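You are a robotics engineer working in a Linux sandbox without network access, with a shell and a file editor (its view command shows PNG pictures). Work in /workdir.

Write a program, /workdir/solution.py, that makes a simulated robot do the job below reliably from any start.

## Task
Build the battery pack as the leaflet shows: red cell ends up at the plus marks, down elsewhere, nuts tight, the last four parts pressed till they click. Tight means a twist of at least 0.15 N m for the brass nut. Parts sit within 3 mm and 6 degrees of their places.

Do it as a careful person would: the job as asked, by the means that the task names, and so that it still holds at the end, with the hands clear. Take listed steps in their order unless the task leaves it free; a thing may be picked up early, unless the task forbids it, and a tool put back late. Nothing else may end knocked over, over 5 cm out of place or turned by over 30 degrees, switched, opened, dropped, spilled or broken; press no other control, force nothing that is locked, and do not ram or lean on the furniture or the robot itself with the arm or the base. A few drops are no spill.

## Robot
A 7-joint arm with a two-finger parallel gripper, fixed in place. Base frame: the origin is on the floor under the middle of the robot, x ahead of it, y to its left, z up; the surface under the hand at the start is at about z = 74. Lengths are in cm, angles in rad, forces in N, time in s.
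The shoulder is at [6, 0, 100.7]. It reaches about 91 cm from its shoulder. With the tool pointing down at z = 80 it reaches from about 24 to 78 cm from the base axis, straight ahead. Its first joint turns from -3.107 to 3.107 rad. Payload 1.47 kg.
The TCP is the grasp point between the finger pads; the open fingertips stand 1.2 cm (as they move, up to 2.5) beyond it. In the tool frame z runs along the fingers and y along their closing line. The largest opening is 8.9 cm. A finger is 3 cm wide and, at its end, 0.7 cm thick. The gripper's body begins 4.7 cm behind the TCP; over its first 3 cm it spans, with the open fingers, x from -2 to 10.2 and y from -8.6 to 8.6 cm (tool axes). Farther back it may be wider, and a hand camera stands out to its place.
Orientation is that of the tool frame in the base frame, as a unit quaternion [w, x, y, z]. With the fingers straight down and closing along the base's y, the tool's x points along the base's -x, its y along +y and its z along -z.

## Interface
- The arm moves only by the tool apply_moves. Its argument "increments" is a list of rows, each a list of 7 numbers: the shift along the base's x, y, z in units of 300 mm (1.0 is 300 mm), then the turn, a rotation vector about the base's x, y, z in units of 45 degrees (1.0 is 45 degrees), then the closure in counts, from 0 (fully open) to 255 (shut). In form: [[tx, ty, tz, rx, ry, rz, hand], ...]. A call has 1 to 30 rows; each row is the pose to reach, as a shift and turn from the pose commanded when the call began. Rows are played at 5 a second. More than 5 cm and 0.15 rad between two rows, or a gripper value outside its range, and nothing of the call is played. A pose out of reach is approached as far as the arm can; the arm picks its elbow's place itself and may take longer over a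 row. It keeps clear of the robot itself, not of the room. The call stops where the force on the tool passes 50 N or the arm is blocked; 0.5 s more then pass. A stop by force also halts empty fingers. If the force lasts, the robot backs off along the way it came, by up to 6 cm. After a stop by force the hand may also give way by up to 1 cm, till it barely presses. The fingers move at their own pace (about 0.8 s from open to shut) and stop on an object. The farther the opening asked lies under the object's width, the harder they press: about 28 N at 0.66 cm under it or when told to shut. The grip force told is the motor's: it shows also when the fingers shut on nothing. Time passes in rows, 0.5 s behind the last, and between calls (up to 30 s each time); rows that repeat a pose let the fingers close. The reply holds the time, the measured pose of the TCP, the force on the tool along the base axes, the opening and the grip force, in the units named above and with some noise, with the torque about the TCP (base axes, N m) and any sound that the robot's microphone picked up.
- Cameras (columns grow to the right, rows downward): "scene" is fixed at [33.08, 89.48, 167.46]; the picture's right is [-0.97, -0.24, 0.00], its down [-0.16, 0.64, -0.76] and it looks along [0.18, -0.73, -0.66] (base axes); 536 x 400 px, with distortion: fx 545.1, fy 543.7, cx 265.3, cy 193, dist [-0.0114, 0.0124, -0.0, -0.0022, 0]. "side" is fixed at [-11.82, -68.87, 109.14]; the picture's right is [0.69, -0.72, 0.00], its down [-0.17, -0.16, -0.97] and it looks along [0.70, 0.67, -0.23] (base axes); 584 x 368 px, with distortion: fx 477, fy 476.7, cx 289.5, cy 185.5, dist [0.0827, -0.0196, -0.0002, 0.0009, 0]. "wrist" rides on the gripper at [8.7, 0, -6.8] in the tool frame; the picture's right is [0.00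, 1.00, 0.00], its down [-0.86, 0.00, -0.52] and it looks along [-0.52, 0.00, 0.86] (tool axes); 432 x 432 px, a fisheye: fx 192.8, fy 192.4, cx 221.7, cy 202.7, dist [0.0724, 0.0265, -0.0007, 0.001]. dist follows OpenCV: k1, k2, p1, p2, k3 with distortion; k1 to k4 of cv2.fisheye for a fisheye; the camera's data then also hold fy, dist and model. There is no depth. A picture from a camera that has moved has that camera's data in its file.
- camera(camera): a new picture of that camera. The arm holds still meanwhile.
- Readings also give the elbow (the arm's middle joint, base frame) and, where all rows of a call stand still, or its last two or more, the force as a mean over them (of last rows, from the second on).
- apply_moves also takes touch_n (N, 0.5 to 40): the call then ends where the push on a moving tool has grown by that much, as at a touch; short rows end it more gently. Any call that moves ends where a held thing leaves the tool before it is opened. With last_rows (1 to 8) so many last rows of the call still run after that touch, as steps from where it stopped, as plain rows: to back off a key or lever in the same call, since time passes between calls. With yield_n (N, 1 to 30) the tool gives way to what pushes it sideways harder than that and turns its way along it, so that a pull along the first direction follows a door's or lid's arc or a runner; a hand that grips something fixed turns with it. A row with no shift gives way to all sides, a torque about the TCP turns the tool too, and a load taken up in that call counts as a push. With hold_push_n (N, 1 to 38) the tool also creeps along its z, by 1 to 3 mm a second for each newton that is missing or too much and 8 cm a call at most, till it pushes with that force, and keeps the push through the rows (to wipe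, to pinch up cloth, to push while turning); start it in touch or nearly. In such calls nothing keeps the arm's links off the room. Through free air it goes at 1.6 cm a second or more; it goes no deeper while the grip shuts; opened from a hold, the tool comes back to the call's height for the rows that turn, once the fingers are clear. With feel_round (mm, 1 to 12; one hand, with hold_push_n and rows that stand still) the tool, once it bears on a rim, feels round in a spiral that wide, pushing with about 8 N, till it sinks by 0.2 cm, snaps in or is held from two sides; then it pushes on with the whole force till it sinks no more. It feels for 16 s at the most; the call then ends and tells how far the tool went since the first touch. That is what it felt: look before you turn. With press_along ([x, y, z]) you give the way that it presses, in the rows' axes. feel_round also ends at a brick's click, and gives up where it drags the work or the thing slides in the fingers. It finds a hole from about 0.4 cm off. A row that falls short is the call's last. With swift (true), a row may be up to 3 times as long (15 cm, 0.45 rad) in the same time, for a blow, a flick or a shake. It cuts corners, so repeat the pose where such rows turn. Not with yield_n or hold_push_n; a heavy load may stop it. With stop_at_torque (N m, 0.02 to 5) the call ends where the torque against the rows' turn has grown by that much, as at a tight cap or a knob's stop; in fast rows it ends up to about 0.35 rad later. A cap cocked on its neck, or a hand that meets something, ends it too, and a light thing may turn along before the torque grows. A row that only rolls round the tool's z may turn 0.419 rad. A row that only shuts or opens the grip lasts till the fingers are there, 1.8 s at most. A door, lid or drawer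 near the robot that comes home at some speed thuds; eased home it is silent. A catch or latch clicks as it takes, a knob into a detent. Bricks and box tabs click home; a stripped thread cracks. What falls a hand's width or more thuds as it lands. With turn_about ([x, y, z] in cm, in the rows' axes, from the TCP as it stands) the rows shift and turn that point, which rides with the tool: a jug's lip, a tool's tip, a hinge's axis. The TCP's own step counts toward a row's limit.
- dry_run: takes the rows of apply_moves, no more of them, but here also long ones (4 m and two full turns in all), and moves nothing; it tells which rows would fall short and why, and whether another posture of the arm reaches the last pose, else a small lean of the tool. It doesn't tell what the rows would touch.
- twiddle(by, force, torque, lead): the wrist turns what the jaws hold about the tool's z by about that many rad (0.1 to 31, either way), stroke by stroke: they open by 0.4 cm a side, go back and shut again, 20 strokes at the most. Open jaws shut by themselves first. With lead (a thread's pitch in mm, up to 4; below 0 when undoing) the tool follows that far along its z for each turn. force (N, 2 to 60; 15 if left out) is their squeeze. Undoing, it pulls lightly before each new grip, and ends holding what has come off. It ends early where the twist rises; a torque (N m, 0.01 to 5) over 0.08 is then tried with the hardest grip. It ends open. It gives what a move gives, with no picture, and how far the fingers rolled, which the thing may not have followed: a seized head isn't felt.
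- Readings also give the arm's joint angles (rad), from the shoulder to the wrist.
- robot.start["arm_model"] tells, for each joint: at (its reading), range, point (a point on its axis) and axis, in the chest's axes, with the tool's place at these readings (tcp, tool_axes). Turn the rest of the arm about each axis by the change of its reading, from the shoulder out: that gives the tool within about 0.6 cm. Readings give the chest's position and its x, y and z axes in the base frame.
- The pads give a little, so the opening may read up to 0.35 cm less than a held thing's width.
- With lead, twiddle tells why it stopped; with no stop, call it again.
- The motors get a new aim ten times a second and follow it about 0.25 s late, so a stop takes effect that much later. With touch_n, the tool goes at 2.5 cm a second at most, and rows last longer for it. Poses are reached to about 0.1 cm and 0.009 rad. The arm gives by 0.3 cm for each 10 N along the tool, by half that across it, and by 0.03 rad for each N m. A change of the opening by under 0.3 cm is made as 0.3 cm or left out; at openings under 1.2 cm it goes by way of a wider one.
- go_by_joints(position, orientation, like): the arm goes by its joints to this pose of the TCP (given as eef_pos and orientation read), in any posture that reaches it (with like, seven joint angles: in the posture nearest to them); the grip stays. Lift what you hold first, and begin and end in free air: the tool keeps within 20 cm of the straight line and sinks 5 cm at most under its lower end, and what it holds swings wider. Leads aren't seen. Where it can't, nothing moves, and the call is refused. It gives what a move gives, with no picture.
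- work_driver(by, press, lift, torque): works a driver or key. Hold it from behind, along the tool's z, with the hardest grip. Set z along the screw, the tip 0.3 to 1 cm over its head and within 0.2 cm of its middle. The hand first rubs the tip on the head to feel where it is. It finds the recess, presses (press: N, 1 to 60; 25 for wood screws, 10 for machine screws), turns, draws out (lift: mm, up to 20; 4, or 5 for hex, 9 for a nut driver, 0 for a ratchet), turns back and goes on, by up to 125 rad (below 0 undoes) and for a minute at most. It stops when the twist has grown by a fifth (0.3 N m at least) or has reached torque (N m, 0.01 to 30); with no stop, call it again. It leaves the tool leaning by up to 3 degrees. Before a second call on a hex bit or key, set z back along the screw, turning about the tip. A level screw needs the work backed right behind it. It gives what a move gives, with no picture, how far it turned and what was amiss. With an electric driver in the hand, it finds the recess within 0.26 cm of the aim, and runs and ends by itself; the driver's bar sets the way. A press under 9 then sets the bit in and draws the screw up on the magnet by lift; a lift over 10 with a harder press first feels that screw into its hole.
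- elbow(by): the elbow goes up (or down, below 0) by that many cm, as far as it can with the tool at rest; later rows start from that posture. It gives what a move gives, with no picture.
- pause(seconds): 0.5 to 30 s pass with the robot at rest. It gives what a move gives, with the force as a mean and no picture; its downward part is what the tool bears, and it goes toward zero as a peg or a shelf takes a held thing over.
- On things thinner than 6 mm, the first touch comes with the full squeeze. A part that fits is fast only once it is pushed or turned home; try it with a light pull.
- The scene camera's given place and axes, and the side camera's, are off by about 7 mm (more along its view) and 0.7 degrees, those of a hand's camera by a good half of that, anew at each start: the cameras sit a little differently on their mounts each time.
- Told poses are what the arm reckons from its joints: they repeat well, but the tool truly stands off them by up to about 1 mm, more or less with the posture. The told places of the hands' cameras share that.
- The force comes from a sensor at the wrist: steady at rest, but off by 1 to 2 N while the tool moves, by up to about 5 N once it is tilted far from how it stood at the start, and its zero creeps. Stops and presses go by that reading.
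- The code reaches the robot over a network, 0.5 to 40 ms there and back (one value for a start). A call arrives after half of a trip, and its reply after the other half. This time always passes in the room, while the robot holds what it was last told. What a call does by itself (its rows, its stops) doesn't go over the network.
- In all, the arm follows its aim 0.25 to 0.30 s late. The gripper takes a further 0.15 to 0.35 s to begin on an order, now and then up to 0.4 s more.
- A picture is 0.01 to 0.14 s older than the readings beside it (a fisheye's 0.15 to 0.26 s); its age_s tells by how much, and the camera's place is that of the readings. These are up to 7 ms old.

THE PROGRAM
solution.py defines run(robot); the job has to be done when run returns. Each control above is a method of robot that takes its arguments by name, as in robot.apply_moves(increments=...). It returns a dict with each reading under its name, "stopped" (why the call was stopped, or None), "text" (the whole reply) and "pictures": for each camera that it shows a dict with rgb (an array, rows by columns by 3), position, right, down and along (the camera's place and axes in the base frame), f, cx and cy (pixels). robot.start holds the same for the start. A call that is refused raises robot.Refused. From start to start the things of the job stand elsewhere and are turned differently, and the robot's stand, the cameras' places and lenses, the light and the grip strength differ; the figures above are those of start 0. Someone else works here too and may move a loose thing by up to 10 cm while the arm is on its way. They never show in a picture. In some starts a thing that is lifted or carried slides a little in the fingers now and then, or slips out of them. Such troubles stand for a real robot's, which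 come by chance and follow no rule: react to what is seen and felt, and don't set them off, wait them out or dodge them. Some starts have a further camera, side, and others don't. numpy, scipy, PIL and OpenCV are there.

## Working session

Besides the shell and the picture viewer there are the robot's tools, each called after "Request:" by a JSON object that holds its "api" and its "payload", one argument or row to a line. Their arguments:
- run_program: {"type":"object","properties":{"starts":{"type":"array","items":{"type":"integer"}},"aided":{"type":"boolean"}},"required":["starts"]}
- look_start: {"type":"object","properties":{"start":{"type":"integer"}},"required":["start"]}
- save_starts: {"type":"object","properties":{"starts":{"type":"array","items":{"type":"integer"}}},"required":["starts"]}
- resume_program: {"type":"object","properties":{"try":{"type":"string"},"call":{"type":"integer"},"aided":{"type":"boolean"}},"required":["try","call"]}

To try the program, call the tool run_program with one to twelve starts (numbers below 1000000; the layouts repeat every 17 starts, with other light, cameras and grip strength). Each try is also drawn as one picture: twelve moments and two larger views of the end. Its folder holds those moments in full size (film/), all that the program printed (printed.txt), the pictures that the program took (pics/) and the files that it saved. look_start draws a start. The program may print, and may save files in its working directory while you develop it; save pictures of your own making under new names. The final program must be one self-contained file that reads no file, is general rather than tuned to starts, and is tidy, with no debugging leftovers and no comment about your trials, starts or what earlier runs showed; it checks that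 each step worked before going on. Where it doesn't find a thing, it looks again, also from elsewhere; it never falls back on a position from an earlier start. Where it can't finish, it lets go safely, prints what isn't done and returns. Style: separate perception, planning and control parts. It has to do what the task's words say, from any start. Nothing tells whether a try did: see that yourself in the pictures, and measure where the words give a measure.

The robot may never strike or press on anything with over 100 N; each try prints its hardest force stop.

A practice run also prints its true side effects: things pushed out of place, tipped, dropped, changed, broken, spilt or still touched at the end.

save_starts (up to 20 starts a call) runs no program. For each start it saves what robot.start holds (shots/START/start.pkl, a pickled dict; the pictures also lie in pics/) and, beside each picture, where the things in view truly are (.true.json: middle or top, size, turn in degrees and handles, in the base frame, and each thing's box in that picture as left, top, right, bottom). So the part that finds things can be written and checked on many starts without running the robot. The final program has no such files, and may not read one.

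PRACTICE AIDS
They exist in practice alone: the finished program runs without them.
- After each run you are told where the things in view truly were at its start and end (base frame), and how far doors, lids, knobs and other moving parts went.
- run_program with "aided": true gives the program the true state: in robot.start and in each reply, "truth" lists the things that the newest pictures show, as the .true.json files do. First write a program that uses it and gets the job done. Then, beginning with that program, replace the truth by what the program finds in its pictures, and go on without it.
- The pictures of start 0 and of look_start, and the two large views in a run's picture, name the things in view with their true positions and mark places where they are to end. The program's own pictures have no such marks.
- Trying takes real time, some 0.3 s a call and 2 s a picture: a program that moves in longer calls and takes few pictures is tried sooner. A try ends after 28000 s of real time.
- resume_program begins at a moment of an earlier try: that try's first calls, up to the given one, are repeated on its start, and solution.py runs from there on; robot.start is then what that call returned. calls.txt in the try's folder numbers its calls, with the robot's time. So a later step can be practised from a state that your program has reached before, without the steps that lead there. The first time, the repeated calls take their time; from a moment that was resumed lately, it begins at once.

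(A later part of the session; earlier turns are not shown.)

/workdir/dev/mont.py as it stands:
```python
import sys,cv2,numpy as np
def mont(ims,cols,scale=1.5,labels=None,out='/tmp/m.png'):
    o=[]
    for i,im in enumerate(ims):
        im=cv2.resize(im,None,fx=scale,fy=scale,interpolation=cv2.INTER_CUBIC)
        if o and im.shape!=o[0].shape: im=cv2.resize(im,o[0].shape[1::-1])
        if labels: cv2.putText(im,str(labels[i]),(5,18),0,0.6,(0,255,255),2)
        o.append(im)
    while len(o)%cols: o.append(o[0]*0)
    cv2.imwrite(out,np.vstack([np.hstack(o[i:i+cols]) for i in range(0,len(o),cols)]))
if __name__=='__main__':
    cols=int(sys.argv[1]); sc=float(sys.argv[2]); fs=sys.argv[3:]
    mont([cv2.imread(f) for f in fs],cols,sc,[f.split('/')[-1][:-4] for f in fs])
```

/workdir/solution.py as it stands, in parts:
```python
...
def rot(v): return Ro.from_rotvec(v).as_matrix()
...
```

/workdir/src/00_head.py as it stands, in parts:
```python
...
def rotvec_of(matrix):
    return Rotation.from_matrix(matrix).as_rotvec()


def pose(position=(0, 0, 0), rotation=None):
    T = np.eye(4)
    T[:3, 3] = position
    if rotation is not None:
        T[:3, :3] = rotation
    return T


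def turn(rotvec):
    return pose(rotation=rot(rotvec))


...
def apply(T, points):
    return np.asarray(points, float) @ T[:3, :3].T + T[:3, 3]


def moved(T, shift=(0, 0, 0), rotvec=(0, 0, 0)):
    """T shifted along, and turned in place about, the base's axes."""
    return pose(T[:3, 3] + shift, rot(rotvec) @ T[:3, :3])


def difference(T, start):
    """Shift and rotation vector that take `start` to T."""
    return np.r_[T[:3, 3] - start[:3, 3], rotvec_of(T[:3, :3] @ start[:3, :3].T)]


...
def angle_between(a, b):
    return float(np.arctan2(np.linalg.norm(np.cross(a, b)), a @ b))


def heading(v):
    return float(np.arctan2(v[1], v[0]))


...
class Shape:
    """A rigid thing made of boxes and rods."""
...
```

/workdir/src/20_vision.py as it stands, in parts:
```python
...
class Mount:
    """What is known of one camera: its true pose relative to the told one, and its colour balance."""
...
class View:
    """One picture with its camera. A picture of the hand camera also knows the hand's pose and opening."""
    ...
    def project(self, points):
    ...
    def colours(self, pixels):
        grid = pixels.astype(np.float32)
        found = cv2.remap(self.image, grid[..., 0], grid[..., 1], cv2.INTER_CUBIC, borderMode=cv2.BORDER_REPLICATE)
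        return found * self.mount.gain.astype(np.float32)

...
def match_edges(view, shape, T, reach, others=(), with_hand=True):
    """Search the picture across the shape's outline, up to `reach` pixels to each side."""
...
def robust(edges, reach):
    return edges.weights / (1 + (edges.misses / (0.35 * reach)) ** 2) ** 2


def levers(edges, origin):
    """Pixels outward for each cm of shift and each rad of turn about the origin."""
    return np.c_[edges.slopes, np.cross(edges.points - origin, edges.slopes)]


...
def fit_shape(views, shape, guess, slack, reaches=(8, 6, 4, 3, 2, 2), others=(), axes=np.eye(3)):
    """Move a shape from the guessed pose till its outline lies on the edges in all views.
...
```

View /tmp/m.png

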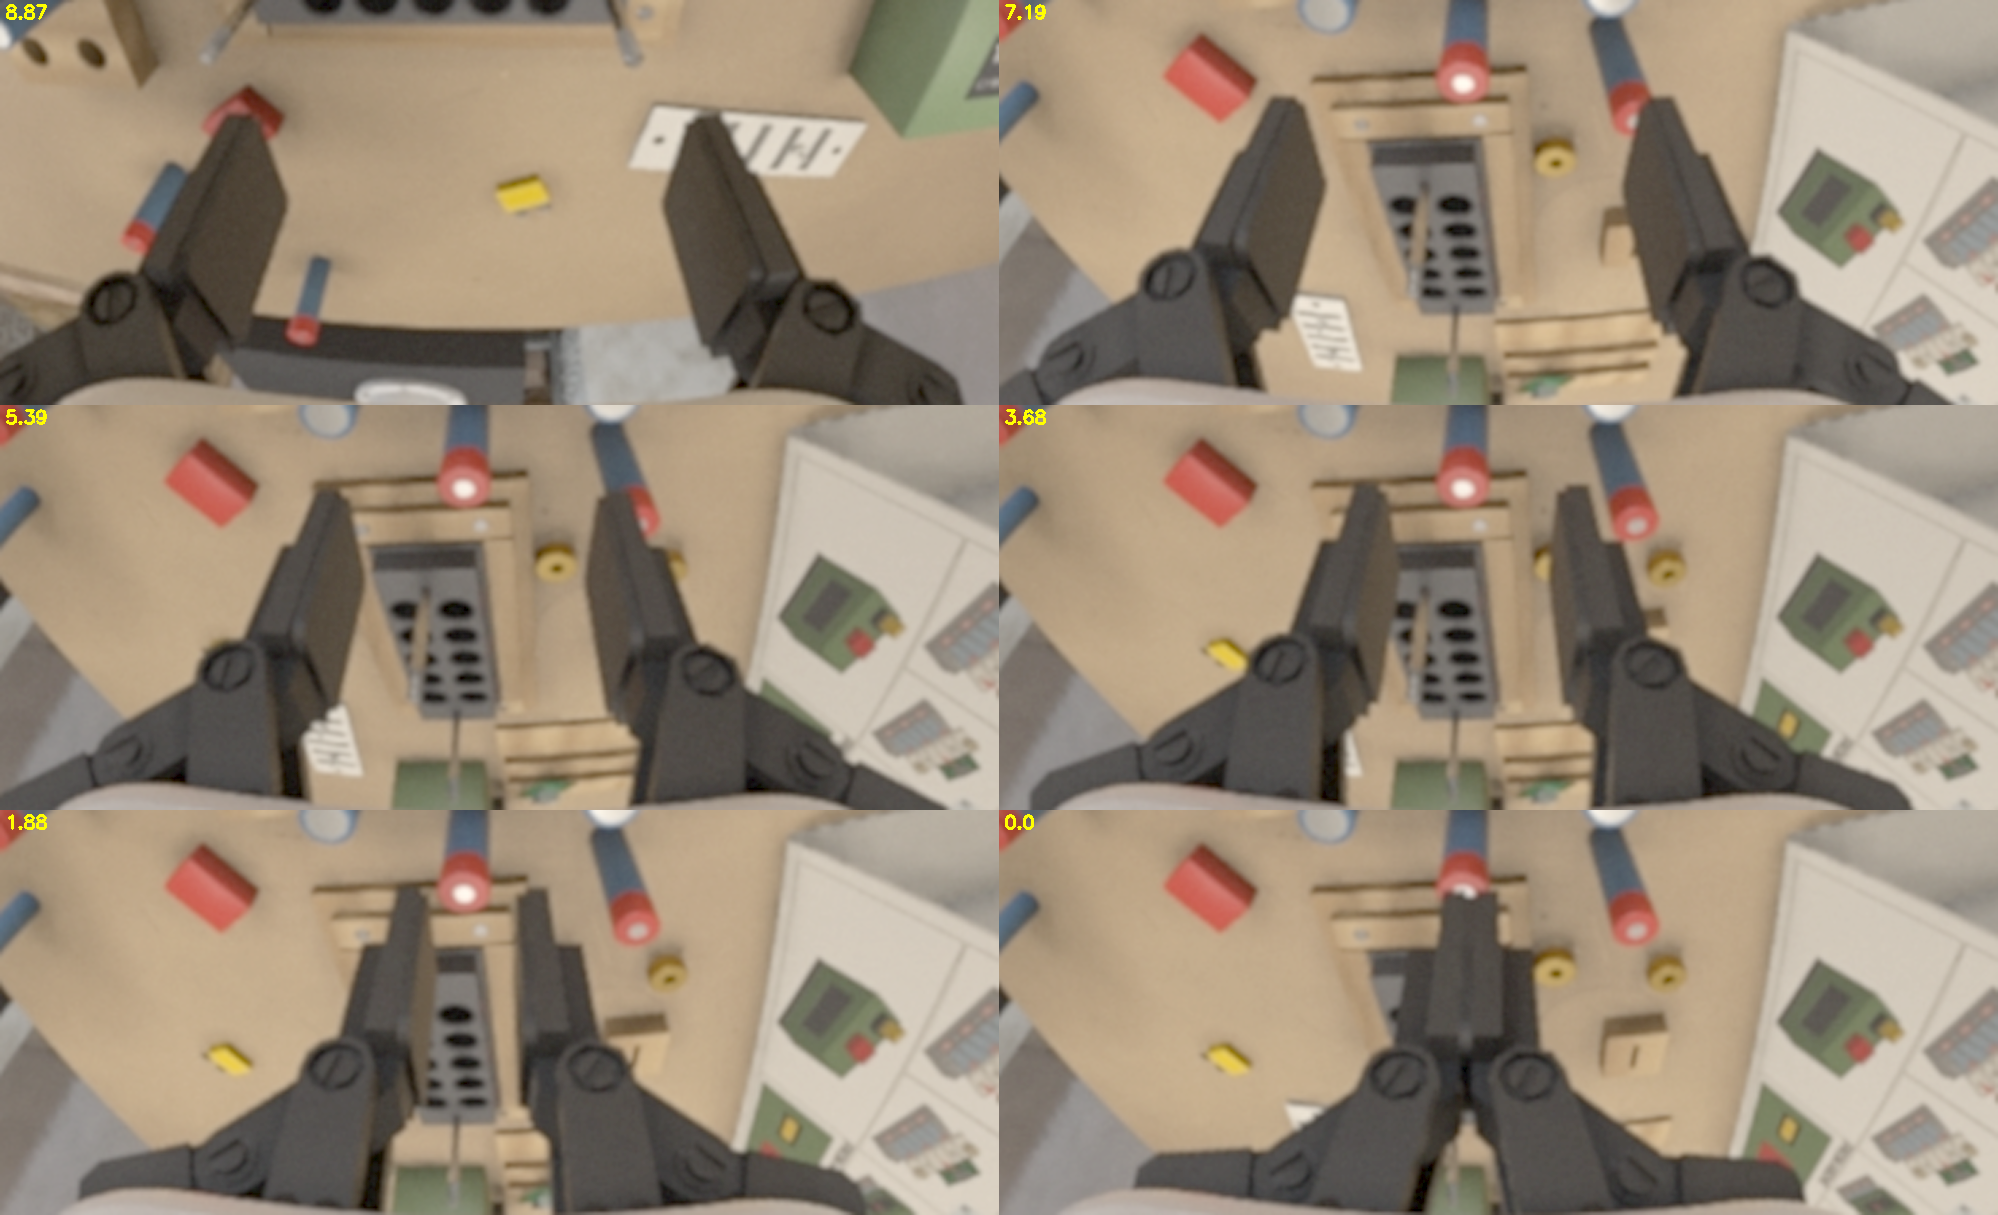

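```bash
cd /workdir; cat > src/10_kit.py <<'EOF'


def finger_reach(opening):
    """How far the fingertips stand beyond the TCP; they swing on links of 5.5 cm."""
    return float(np.sqrt(5.5 ** 2 - (opening / 2 - 0.9) ** 2) - 3.0)

import functools
@functools.cache
def hand_screen(opening):
    half, tip = opening / 2, finger_reach(opening)
    solids = [Box((-4, 4), 12, (-14, -4.5))]
    for side in (-1, 1):
        solids += [Box(3.5, (side * (half - 0.12), side * (half + 0.9)), (tip - 4.5, tip + 0.25)),
                   Box(2.2, (side * half, side * (half + 1.8)), (tip - 4.5, tip - 1.0)),
                   Box(3.4, (side * (half - 1.0), side * (half + 2.8)), (-6, tip - 4.0)),
                   Box(2.0, (0, side * (half + 7)), (-8, tip - 5.6))]
    return Shape(*solids)
EOF
cat > dev/mk.sh <<'EOF'
#!/bin/sh
# core.py = all of src; solution.py = core + optional dev tail
cd /workdir; cat src/*.py > dev/core.py
EOF
chmod +x dev/mk.sh; dev/mk.sh
cat > dev/fitdim.py <<'EOF'
from core import *
import pickle
from mont import mont
np.set_printoptions(precision=3,suppress=True,linewidth=200)
NOM=pose([8.626,0.043,-6.747],rot([-0.426,-0.426,1.5283]))
def load(path):
    m=Mount(); out=[]
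    for tag,o,p in pickle.load(open(path,'rb')):
        v=View(p,m,None,round(o['gripper_width'],1)); v.tool=v.told@inv(NOM); v.tag=tag; v.o=o; out.append(v)
    im=out[0].image[40:230,80:350].reshape(-1,3); t=np.median(im/(im[:,1:2]+1e-3),0); m.gain=BENCH_TINT/t
    return out
def remap_pts(s0,s1,P):
    if isinstance(s0,Box):
        f=(P-s0.low)/np.maximum(s0.high-s0.low,1e-9); f[:,s0.high-s0.low<1e-8]=0; return s1.low+f*(s1.high-s1.low)
    Q=P.copy(); Q[:,:2]=s1.at+(P[:,:2]-s0.at)*s1.radius/s0.radius
    f=(P[:,2]-s0.z[0])/(s0.z[1]-s0.z[0]) if s0.z[1]>s0.z[0] else 0
    Q[:,2]=s1.z[0]+f*(s1.z[1]-s1.z[0]); return Q
def fitdims(views,make,dims,T,slack,mount=False,reaches=(6,5,4,3,3,2,2,2,1.5,1.5),dslack=.3,hand=False):
    keys=list(dims); d0=np.array([dims[k] for k in keys],float); d=d0.copy(); T0=T; n=len(d)
    for reach in reaches:
        S=np.diag(1/np.r_[np.maximum(slack,1e-5),[.5]*3+[.02]*3 if mount else [1e-5]*6,[dslack]*n]**2)
        A=S.copy(); b=S@np.r_[difference(T0,T),np.zeros(6),d0-d]; res=[]
        for v in views:
            mk=lambda d: make(**dict(zip(keys,d)),**({'w':v.o['gripper_width']} if hand else {}))
            sh=mk(d); Tv=v.tool if hand else T
            e=match_edges(v,sh,Tv,reach,with_hand=not hand); w=robust(e,reach)
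            if not len(w): continue
            L=levers(e,v.eye); R=v.pose[:3,:3]
            J=[levers(e,T[:3,3]),-L[:,:3]@R,-L[:,3:]@R]; P=apply(inv(Tv),e.points)
            for k in range(n):
                s2=mk(d+1e-3*np.eye(n)[k]); Q=P.copy()
                for i in np.unique(e.owners): Q[e.owners==i]=remap_pts(sh.solids[i],s2.solids[i],P[e.owners==i])
                J.append((((Q-P)@Tv[:3,:3].T)*e.slopes).sum(1)[:,None]/1e-3)
            J=np.hstack(J); A+=J.T*w@J; b+=J.T@(w*e.misses); res.append(np.median(np.abs(e.misses[w>0])) if (w>0).any() else 9)
        x=np.linalg.solve(A,b); T=moved(T,x[:3],x[3:6]); d=d+x[12:]
        if mount: views[0].mount.offset=views[0].mount.offset@pose(x[6:9],rot(x[9:12]))
    sd=np.sqrt(np.diag(np.linalg.inv(A)))
    print('pose',T[:3,3],'yaw %.2f tilt %.1f'%(np.degrees(heading(T[:3,0])),np.degrees(angle_between(T[:3,2],Z))),'res',np.round(res,2))
    if mount: print('mount(tool)',(NOM@views[0].mount.offset)[:3,3],np.degrees(rotvec_of(views[0].mount.offset[:3,:3])),sd[6:9])
    print(' '.join('%s=%.3f(%.2f)'%(k,a,s) for k,a,s in zip(keys,d,sd[12:])))
    return dict(zip(keys,d)),T
def draw(v,items,size=480,reach=2,with_hand=True,gamma=.7,box=None):
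    px=np.vstack([v.project(apply(T,s.points)) for s,T in items]); px=np.clip(px,0,v.image.shape[1])
    c=(px.min(0)+px.max(0))/2; h=max(np.ptp(px,axis=0).max()/2+8,20)
    if box: c,h=np.array(box[:2]),box[2]
    k=size/(2*h); M=np.array([[k,0,size/2-k*c[0]],[0,k,size/2-k*c[1]]])
    im=cv2.warpAffine(v.image,M,(size,size),flags=cv2.INTER_CUBIC); im=(255*(np.clip(im,0,255)/255)**gamma).astype(np.uint8)[...,::-1].copy()
    for s,T in items:
        e=match_edges(v,s,T,reach,with_hand=with_hand)
        for p,w,m in zip(v.project(e.points),e.weights,e.misses):
            q=M@[*p,1]; cv2.circle(im,(int(q[0]*8),int(q[1]*8)),7,(0,255,0) if w>0 and abs(m)<1 else (0,255,255) if w>0 else (255,0,255),-1,cv2.LINE_AA,3)
    return im
EOF
cd dev; cat > f1.py <<'EOF'
from fitdim import *
A=load('../runs/004_start8/log.pkl');B=load('../runs/004_start16/log.pkl')
def holder(px=2.2,py=2.2,d=2.0,zt=3.2,L=16,W=5.4,sx=6.7,sd=.6,sz=9.5,L2=16.7,W2=6,z2=1.6):
    return Shape(Box(L,W,(z2,zt),'grey'),Box(L2,W2,(z2,z2),'grey'),*[Rod(d,zt,'dark',(i*px,j*py)) for i in range(-2,3) for j in (-.5,.5)],*[Rod(sd,(zt,sz),'grey',(s*sx,0)) for s in(-1,1)])
out=[]
for V,p,y in [(A,[58.3,12.3,74],-1.6),(B,[64.2,-9,74],-1.64)]:
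    print(V[0].mount.gain)
    best=max((fit_shape(V[:10:3],holder(),pose(np.array(p)+[dx,dy,0],rot(Z*y)),[2,2,.3,0,0,.2]) for dx in(-1,0,1) for dy in (-1,0,1)),key=lambda f:f.score)
    d,T=fitdims(V[:10],holder,dict(px=2.2,py=2.2,d=2.0,L=16,W=5.4,sx=6.7,sd=.6,sz=9.5,L2=16.7,W2=6,z2=1.6),best.pose,[1,1,1,0,0,.1],mount=True,reaches=(5,5,4,4,4,3,3,3,2,2,2,1.5,1.5))
    out+=[draw(V[i],[(holder(**d),T)],620) for i in (0,2,8)]
mont(out,3,1)
pickle.dump([A[0].mount.offset,B[0].mount.offset],open('mounts.pkl','wb'))
EOF
time python3 f1.py
```

```text
[0.957 1.    1.033]
pose [57.583 13.01  73.857] yaw -90.10 tilt 0.0 res [0.3  0.34 0.47 0.27 0.31 0.28 0.37 0.5  0.33 0.24]
mount(tool) [ 8.884 -0.01  -6.992] [-0.298 -0.232  0.641] [0.023 0.033 0.106]
px=2.364(0.01) py=2.606(0.02) d=2.104(0.01) L=16.226(0.08) W=5.802(0.03) sx=6.617(0.03) sd=0.503(0.02) sz=9.570(0.05) L2=16.940(0.08) W2=6.217(0.03) z2=1.863(0.04)
[0.983 1.    1.018]
pose [62.835 -8.807 73.829] yaw -95.76 tilt 0.0 res [1.2  0.95 0.98 1.12 1.18 0.74 0.8  0.71 0.63 0.46]
mount(tool) [ 9.033  0.505 -6.918] [-0.71  -1.469  4.842] [0.048 0.071 0.201]
px=2.293(0.02) py=2.626(0.03) d=2.317(0.03) L=16.120(0.15) W=5.832(0.05) sx=6.964(0.08) sd=0.789(0.07) sz=9.516(0.17) L2=16.621(0.24) W2=6.223(0.05) z2=1.972(0.07)
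real	0m7.558s
user	0m7.418s
sys	0m0.171s
```

View /tmp/m.png

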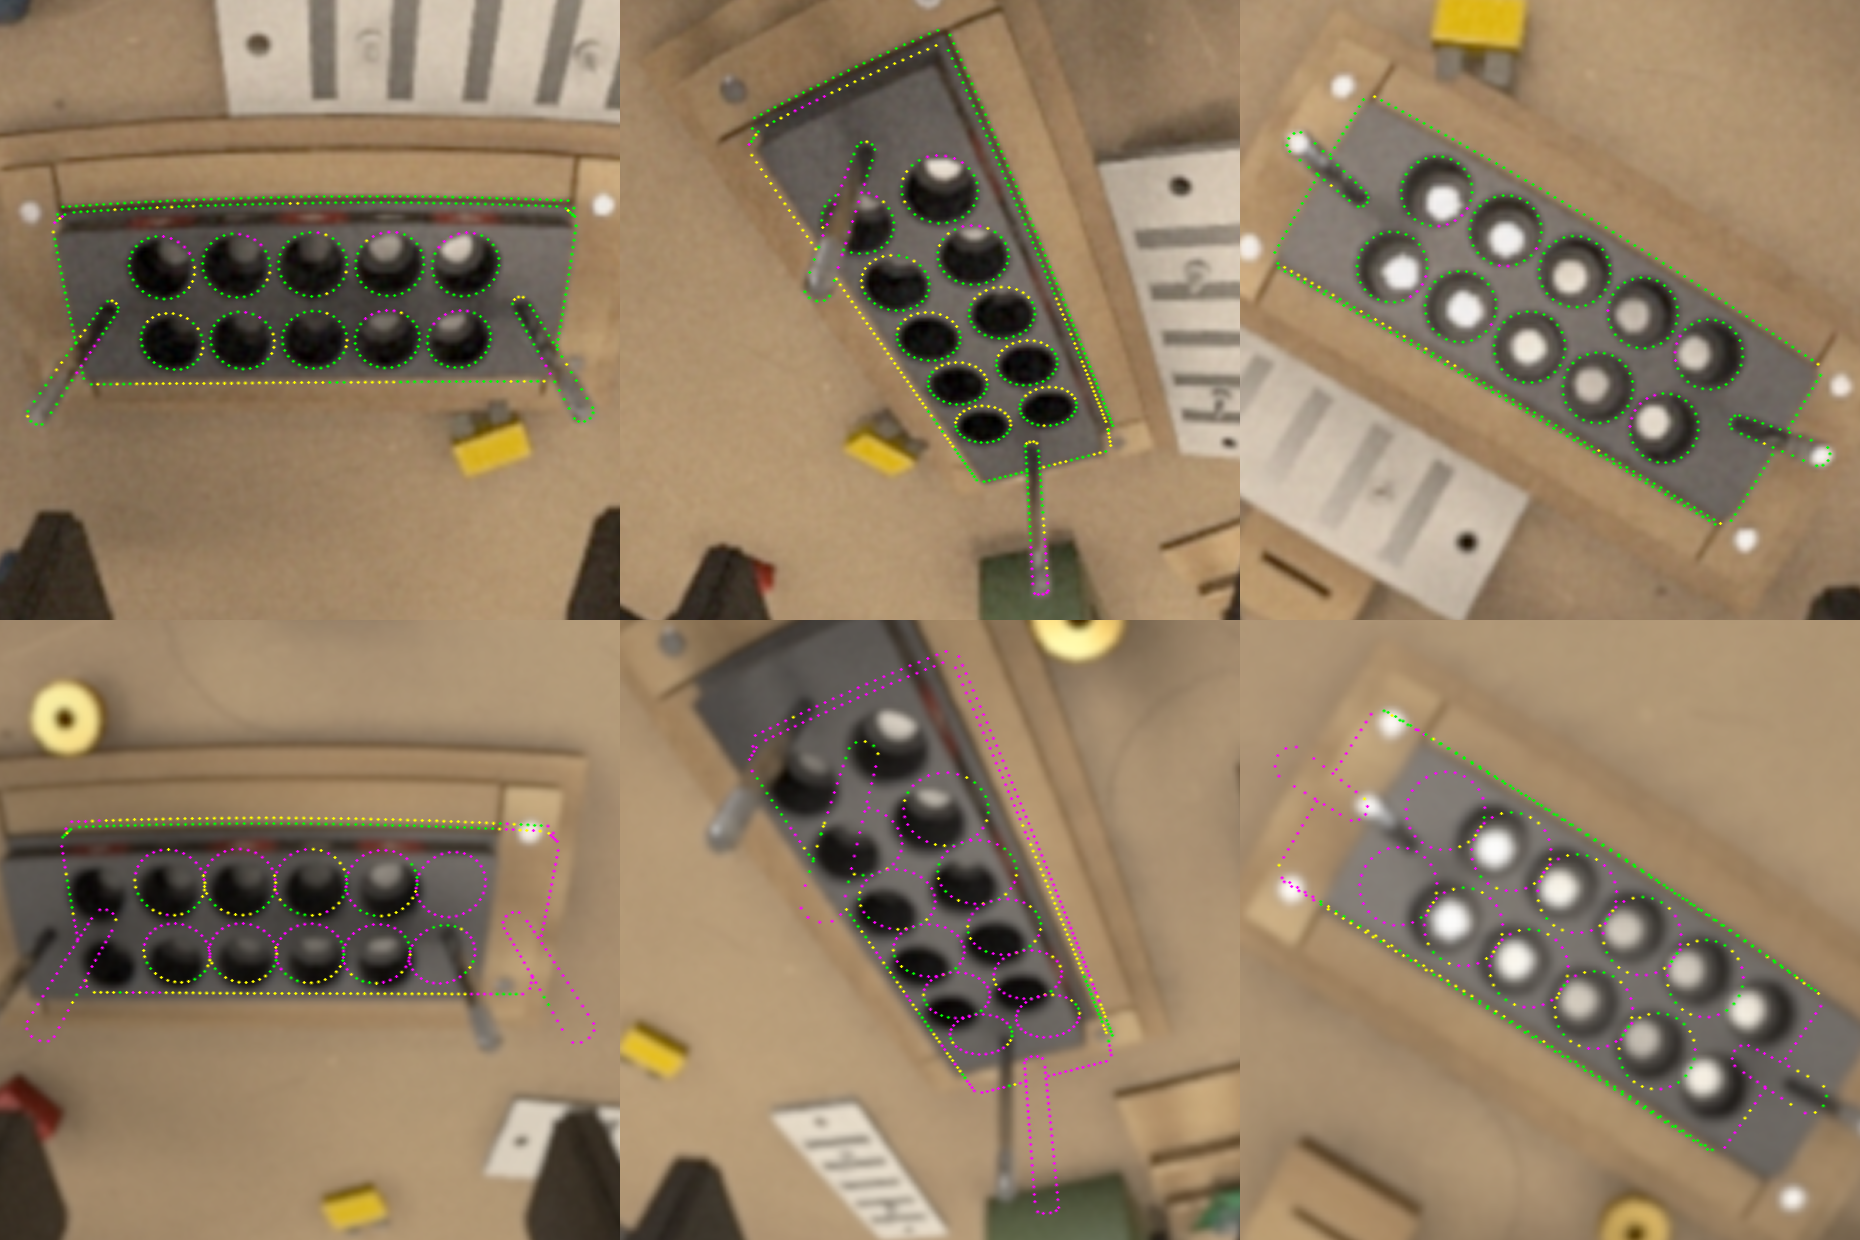

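```bash
cd /workdir/dev; cat > f1.py <<'EOF'
from fitdim import *
A=load('../runs/004_start8/log.pkl');B=load('../runs/004_start16/log.pkl');C=[v for v in load('../runs/003_start0/log.pkl') if v.tag=='cal']; C[0].mount.gain=np.ones(3)
def holder(px=2.36,py=2.6,d=2.1,zt=3.2,L=16.2,W=5.7,sx=6.6,sd=.5,sz=9.6,L2=16.9,W2=6.2,z2=1.8):
    return Shape(Box(L,W,(zt,zt),'grey'),Box(L,W,(z2,zt)),Box(L2,W2,(z2,z2),'grey'),*[Rod(d,zt,'dark',(i*px,j*py)) for i in range(-2,3) for j in (-.5,.5)],*[Rod(sd,(zt,sz),'grey',(s*sx,0)) for s in(-1,1)])
out=[]
for V,p,y in [(A,[57.6,13,74],-1.57),(B,[63,-6.5,74],-1.6),(C,[63,-6.5,74],-1.6)]:
    best=max((fit_shape(V[:10:3],holder(),pose(np.array(p)+[dx,dy,0],rot(Z*y)),[2,2,.3,0,0,.2]) for dx in(-.5,.5) for dy in (-.5,.5)),key=lambda f:f.score)
    d,T=dict(px=2.36,py=2.6,d=2.1,L=16.2,W=5.7,sx=6.6,sd=.5,sz=9.6,L2=16.9,W2=6.2,z2=1.8),best.pose
    _,T=fitdims(V[:10],holder,{},T,[1,1,1,0,0,.1],mount=True,reaches=(5,5,4,4,4,3))
    for k in range(1): d,T=fitdims(V[:10],holder,d,T,[1,1,1,.01,.01,.1],mount=True,reaches=(3,)*8+(2,)*8)
    for v in V[:10]:
        f=fit_shape([v],holder(**d),T,[1,1,1,0,0,.1],(2,2,2,2)); e=match_edges(v,holder(**d),f.pose,2)
        print(difference(f.pose,T)[[0,1,2,5]],'%.2f'%np.median(np.abs(e.misses[e.weights>0])),end=' ')
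    print()
pickle.dump([A[0].mount.offset,B[0].mount.offset],open('mounts.pkl','wb'))
EOF
time python3 f1.py
```

```text
pose [57.584 13.004 73.867] yaw -89.78 tilt 0.0 res [0.47 0.33 0.59 0.28 0.28 0.32 0.39 0.45 0.22 0.25]
mount(tool) [ 8.883  0.    -6.952] [-0.317 -0.202  0.346] [0.02  0.021 0.016]

pose [57.576 13.012 73.87 ] yaw -89.82 tilt 0.1 res [0.36 0.27 0.44 0.32 0.29 0.29 0.38 0.32 0.23 0.23]
mount(tool) [ 8.913 -0.026 -7.129] [-0.253 -0.164  0.391] [0.022 0.03  0.1  ]
px=2.376(0.01) py=2.619(0.02) d=2.115(0.01) L=16.320(0.07) W=5.648(0.03) sx=6.647(0.03) sd=0.500(0.02) sz=9.623(0.05) L2=17.033(0.08) W2=6.248(0.03) z2=1.844(0.03)
[ 0.006  0.015 -0.009  0.   ] 0.32 [ 0.002 -0.006 -0.042 -0.001] 0.23 [ 0.    -0.024 -0.031 -0.002] 0.39 [-0.003  0.004 -0.013 -0.001] 0.32 [-0.011  0.004 -0.113  0.   ] 0.23 [-0.02  -0.049  0.061  0.   ] 0.21 [ 0.016 -0.001  0.05   0.   ] 0.36 [ 0.011  0.02  -0.003  0.002] 0.34 [-0.     0.001  0.019  0.   ] 0.24 [-0.019 -0.012  0.054 -0.   ] 0.20 
pose [62.606 -6.974 73.821] yaw -89.63 tilt 0.0 res [0.57 0.24 0.58 0.28 0.36 0.31 0.49 0.7  0.24 0.3 ]
mount(tool) [ 8.647  0.371 -6.558] [ 0.215  0.254 -0.259] [0.021 0.024 0.017]

pose [62.597 -6.966 73.825] yaw -89.48 tilt 0.0 res [0.47 0.37 0.36 0.21 0.27 0.21 0.47 0.69 0.22 0.25]
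mount(tool) [ 8.721  0.41  -6.72 ] [ 0.224  0.207 -0.41 ] [0.024 0.033 0.102]
px=2.376(0.01) py=2.626(0.02) d=2.077(0.01) L=16.380(0.07) W=5.913(0.03) sx=6.660(0.03) sd=0.473(0.02) sz=9.662(0.05) L2=17.022(0.08) W2=6.232(0.03) z2=1.811(0.04)
[ 0.02   0.028 -0.044  0.   ] 0.45 [-0.026 -0.006  0.02  -0.004] 0.33 [-0.01  -0.021 -0.009 -0.001] 0.36 [-0.005  0.019 -0.07  -0.   ] 0.21 [-0.014  0.007 -0.046  0.001] 0.23 [ 0.001 -0.036  0.018  0.001] 0.21 [ 0.006 -0.049  0.125 -0.001] 0.37 [ 0.02   0.059 -0.055  0.002] 0.65 [0.009 0.007 0.011 0.001] 0.20 [ 0.022 -0.051  0.216  0.   ] 0.15 
pose [62.621 -7.02  73.771] yaw -89.69 tilt 0.0 res [0.34 0.3  0.44 0.24 0.25 0.21 0.3  0.47 0.21 0.26]
mount(tool) [ 8.689  0.096 -7.143] [-0.179 -0.042 -0.738] [0.028 0.028 0.02 ]

pose [62.614 -7.018 73.801] yaw -89.80 tilt 0.1 res [0.29 0.3  0.46 0.19 0.24 0.17 0.31 0.5  0.16 0.18]
mount(tool) [ 8.715  0.084 -7.244] [-0.155 -0.049 -0.608] [0.029 0.045 0.129]
px=2.363(0.01) py=2.611(0.02) d=2.098(0.01) L=16.229(0.09) W=5.904(0.03) sx=6.639(0.04) sd=0.474(0.02) sz=9.593(0.06) L2=17.002(0.09) W2=6.226(0.03) z2=1.834(0.04)
[-0.002  0.002 -0.006  0.001] 0.28 [ 0.01   0.005 -0.002 -0.002] 0.30 [-0.019 -0.028 -0.01  -0.003] 0.42 [ 0.     0.003 -0.058 -0.001] 0.18 [ 0.001  0.027 -0.09   0.001] 0.21 [-0.003 -0.021  0.139  0.001] 0.15 [ 0.006 -0.018  0.066 -0.001] 0.25 [ 0.016  0.029 -0.085  0.003] 0.48 [ 0.006 -0.001 -0.022  0.001] 0.15 [0.    0.039 0.146 0.001] 0.15 
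real	0m13.386s
user	0m13.168s
sys	0m0.221s
```

```bash
cd /workdir/dev; cat >> fitdim.py <<'EOF'
def rect(v,T,x,y,z,s=40,gamma=.55):
    gx,gy=np.meshgrid(np.arange(x[0],x[1],1/s),np.arange(y[1],y[0],-1/s))
    im=v.colours(v.project(apply(T,np.stack([gx,gy,gx*0+z],-1))))
    im=(255*(np.clip(im,0,255)/255)**gamma).astype(np.uint8)[...,::-1].copy()
    for a in range(int(np.ceil(x[0])),int(x[1])+1):
        for b in range(int(np.ceil(y[0])),int(y[1])+1):
            cv2.circle(im,(int((a-x[0])*s),int((y[1]-b)*s)),2 if a%5==0 and b==0 else 1,(255,255,0),-1)
    return im
EOF
cat > f2.py <<'EOF'
from fitdim import *
A=load('../runs/004_start8/log.pkl');B=load('../runs/004_start16/log.pkl')
A[0].mount.offset,B[0].mount.offset=pickle.load(open('mounts.pkl','rb'))
T=pose([57.576,13.012,73.87],rot(Z*np.radians(-89.82)))
ims=[rect(A[i],T,(-11.5,11.5),(-5.5,5.5),3.2) for i in (1,7,2,6)]
ims+=[rect(A[i],T@turn(X*np.pi/2),(-11.5,11.5),(0,11),z) for i,z in ((0,0),(7,2.85))]
mont(ims,2,1)
EOF
python3 f2.py
```

```text
(no output)
```

View /tmp/m.png

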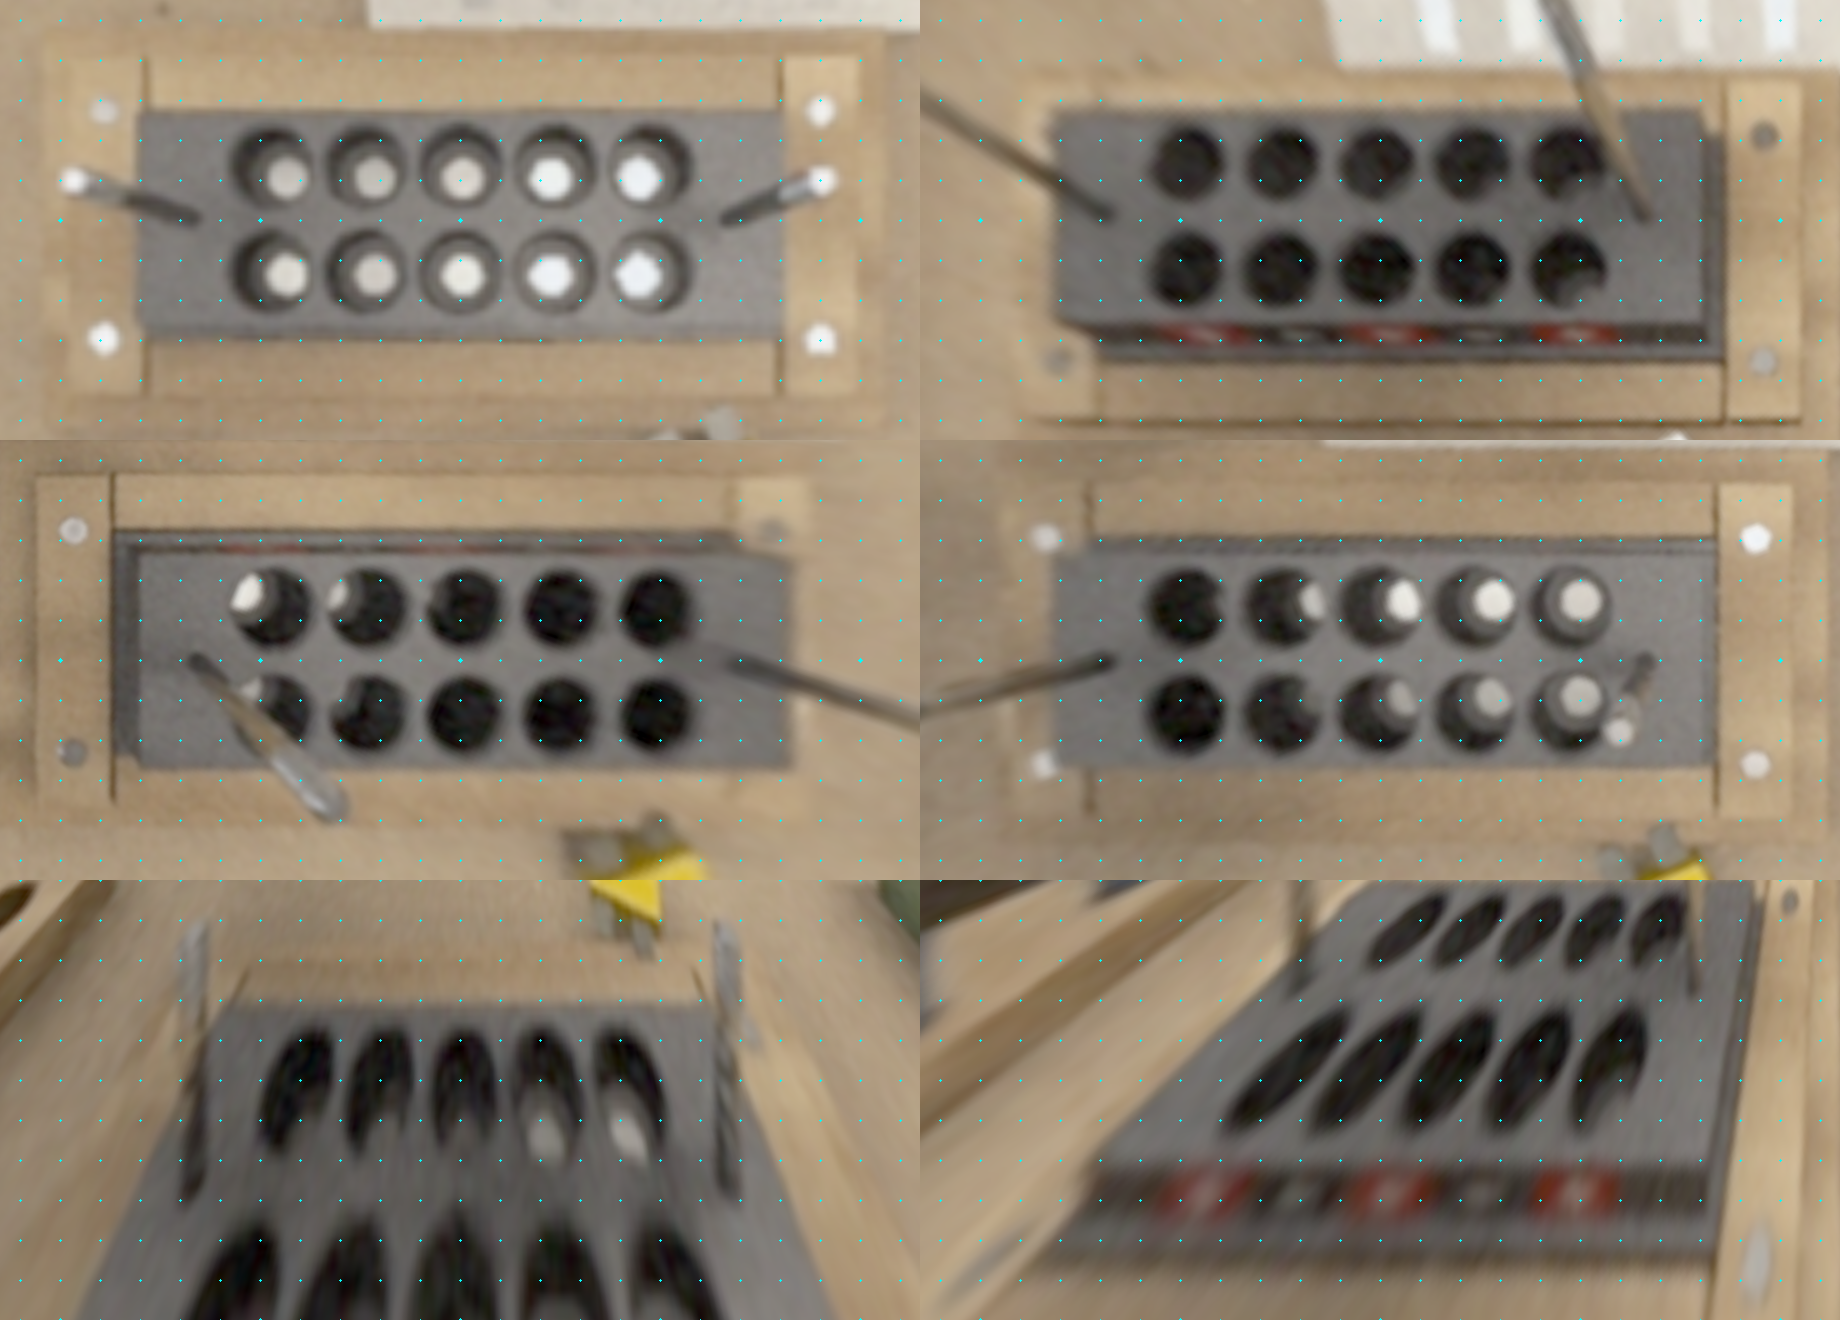

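```bash
cd /workdir/dev; cat > f3.py <<'EOF'
from fitdim import *
A=load('../runs/004_start8/log.pkl');B=load('../runs/004_start16/log.pkl');C=[v for v in load('../runs/003_start0/log.pkl') if v.tag=='cal']; C[0].mount.gain=np.ones(3)
def holder(px=2.35,py=2.6,d=2.08,zt=3.2,L=16.15,W=5.5,sx=6.6,sd=.5,sz=9.6,L2=16.85,W2=6.18,z2=1.8):
    return Shape(Box(L,W,(z2,zt)),Box(L2,W2,(z2,z2),'grey'),*[Rod(d,zt,'dark',(i*px,j*py)) for i in range(-2,3) for j in (-.5,.5)],*[Rod(sd,(zt,sz),'grey',(s*sx,0)) for s in(-1,1)])
def fingers(w,fw=3.0,th=.7,gap=0,tip=0):
    t=finger_reach(w)+tip; h=w/2+gap; S=[]
    for s in (-1,1): S+=[Box(fw,(s*h,s*(h+th)),(t-3.4,t),'dark'),Box(1.9,(s*(h+.3),s*(h+1.8)),(t-4.5,t-1)),Box(4,(s*(h-.5),s*(h+2.8)),(-6,t-3.2))]
    return Shape(*S)
out=[]
for V,p in [(A,[57.6,13,73.87]),(B,[62.6,-7,73.82]),(C,[62.6,-7,73.8])]:
    T=pose(p,rot(-Z*1.568))
    _,T=fitdims(V[:10],holder,{},T,[1,1,1,0,0,.1],mount=True,reaches=(5,5,4,4,4,3,3,2,2,2))
    d,T=fitdims(V[:10],holder,dict(py=2.6,d=2.1,sx=6.6,sd=.5,sz=9.6,L2=16.9,W2=6.2,z2=1.8),T,[1,1,1,.01,.01,.1],mount=True,reaches=(2,)*6)
    H=V[:10]+[v for v in V if v.tag=='hand'][:4]
    d,_=fitdims(H,fingers,dict(fw=3,th=.7,gap=0,tip=0),np.eye(4),[0]*6,hand=True)
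    f=[fit_shape([v],fingers(v.o['gripper_width']),v.tool,[1,1,1,0,0,.1],(3,2,2,2)) for v in []]
    out+=[draw(v,[(fingers(v.o['gripper_width'],**d),v.tool)],620,with_hand=False) for v in (H[0],H[-1])]
pickle.dump([A[0].mount.offset,B[0].mount.offset],open('mounts.pkl','wb'))
mont([o[150:470] if i%2==0 else o[:320] for i,o in enumerate(out)],2,1.4)
EOF
time python3 f3.py
```

```text
pose [57.588 13.009 73.914] yaw -90.39 tilt 0.0 res [0.34 0.24 0.38 0.22 0.19 0.17 0.25 0.37 0.18 0.18]
mount(tool) [ 8.83  -0.001 -6.913] [-0.258 -0.305  0.935] [0.023 0.026 0.019]

pose [57.581 13.007 73.931] yaw -90.23 tilt 0.1 res [0.31 0.24 0.37 0.23 0.17 0.16 0.27 0.38 0.19 0.18]
mount(tool) [ 8.843 -0.007 -6.928] [-0.273 -0.266  0.789] [0.023 0.027 0.04 ]
py=2.597(0.01) d=2.074(0.01) sx=6.597(0.02) sd=0.501(0.02) sz=9.494(0.04) L2=16.881(0.04) W2=6.193(0.01) z2=1.787(0.03)
pose [ 0. -0.  0.] yaw -0.00 tilt 0.0 res [0.18 0.19 0.16 0.17 0.19 0.17 0.24 0.18 0.17 0.18 0.28 0.29 0.29 0.41]
fw=2.972(0.02) th=0.747(0.01) gap=0.031(0.00) tip=-0.068(0.01)
pose [62.608 -6.981 73.866] yaw -89.65 tilt 0.0 res [0.42 0.16 0.33 0.16 0.22 0.15 0.31 0.41 0.21 0.21]
mount(tool) [ 8.605  0.387 -6.568] [ 0.307  0.228 -0.231] [0.024 0.029 0.02 ]

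pose [62.6   -6.982 73.893] yaw -89.57 tilt 0.1 res [0.4  0.21 0.31 0.19 0.19 0.14 0.28 0.37 0.22 0.2 ]
mount(tool) [ 8.605  0.381 -6.584] [ 0.318  0.25  -0.305] [0.024 0.03  0.043]
py=2.604(0.01) d=2.043(0.01) sx=6.605(0.02) sd=0.472(0.02) sz=9.582(0.04) L2=16.896(0.04) W2=6.199(0.01) z2=1.824(0.03)
pose [ 0. -0.  0.] yaw -0.00 tilt 0.0 res [0.45 0.51 0.43 0.47 0.4  0.41 0.43 0.39 0.43 0.49 0.49 0.38 0.4  0.51]
fw=3.063(0.02) th=0.726(0.01) gap=0.027(0.00) tip=-0.179(0.01)
pose [62.617 -7.015 73.823] yaw -90.12 tilt 0.0 res [0.23 0.23 0.34 0.14 0.2  0.14 0.23 0.4  0.15 0.16]
mount(tool) [ 8.672  0.099 -7.088] [-0.188 -0.145 -0.314] [0.032 0.034 0.024]

pose [62.611 -7.008 73.833] yaw -90.24 tilt 0.1 res [0.24 0.23 0.32 0.16 0.19 0.13 0.2  0.39 0.15 0.13]
mount(tool) [ 8.688  0.084 -7.136] [-0.187 -0.144 -0.189] [0.032 0.036 0.047]
py=2.598(0.01) d=2.080(0.01) sx=6.611(0.02) sd=0.473(0.02) sz=9.532(0.05) L2=16.928(0.04) W2=6.199(0.02) z2=1.821(0.04)
pose [0. 0. 0.] yaw 0.00 tilt 0.0 res [0.62 0.61 0.61 0.54 0.59 0.62 0.58 0.53 0.51 0.57]
fw=2.981(0.02) th=0.788(0.01) gap=0.056(0.01) tip=-0.103(0.01)
real	0m6.181s
user	0m6.125s
sys	0m0.204s
```

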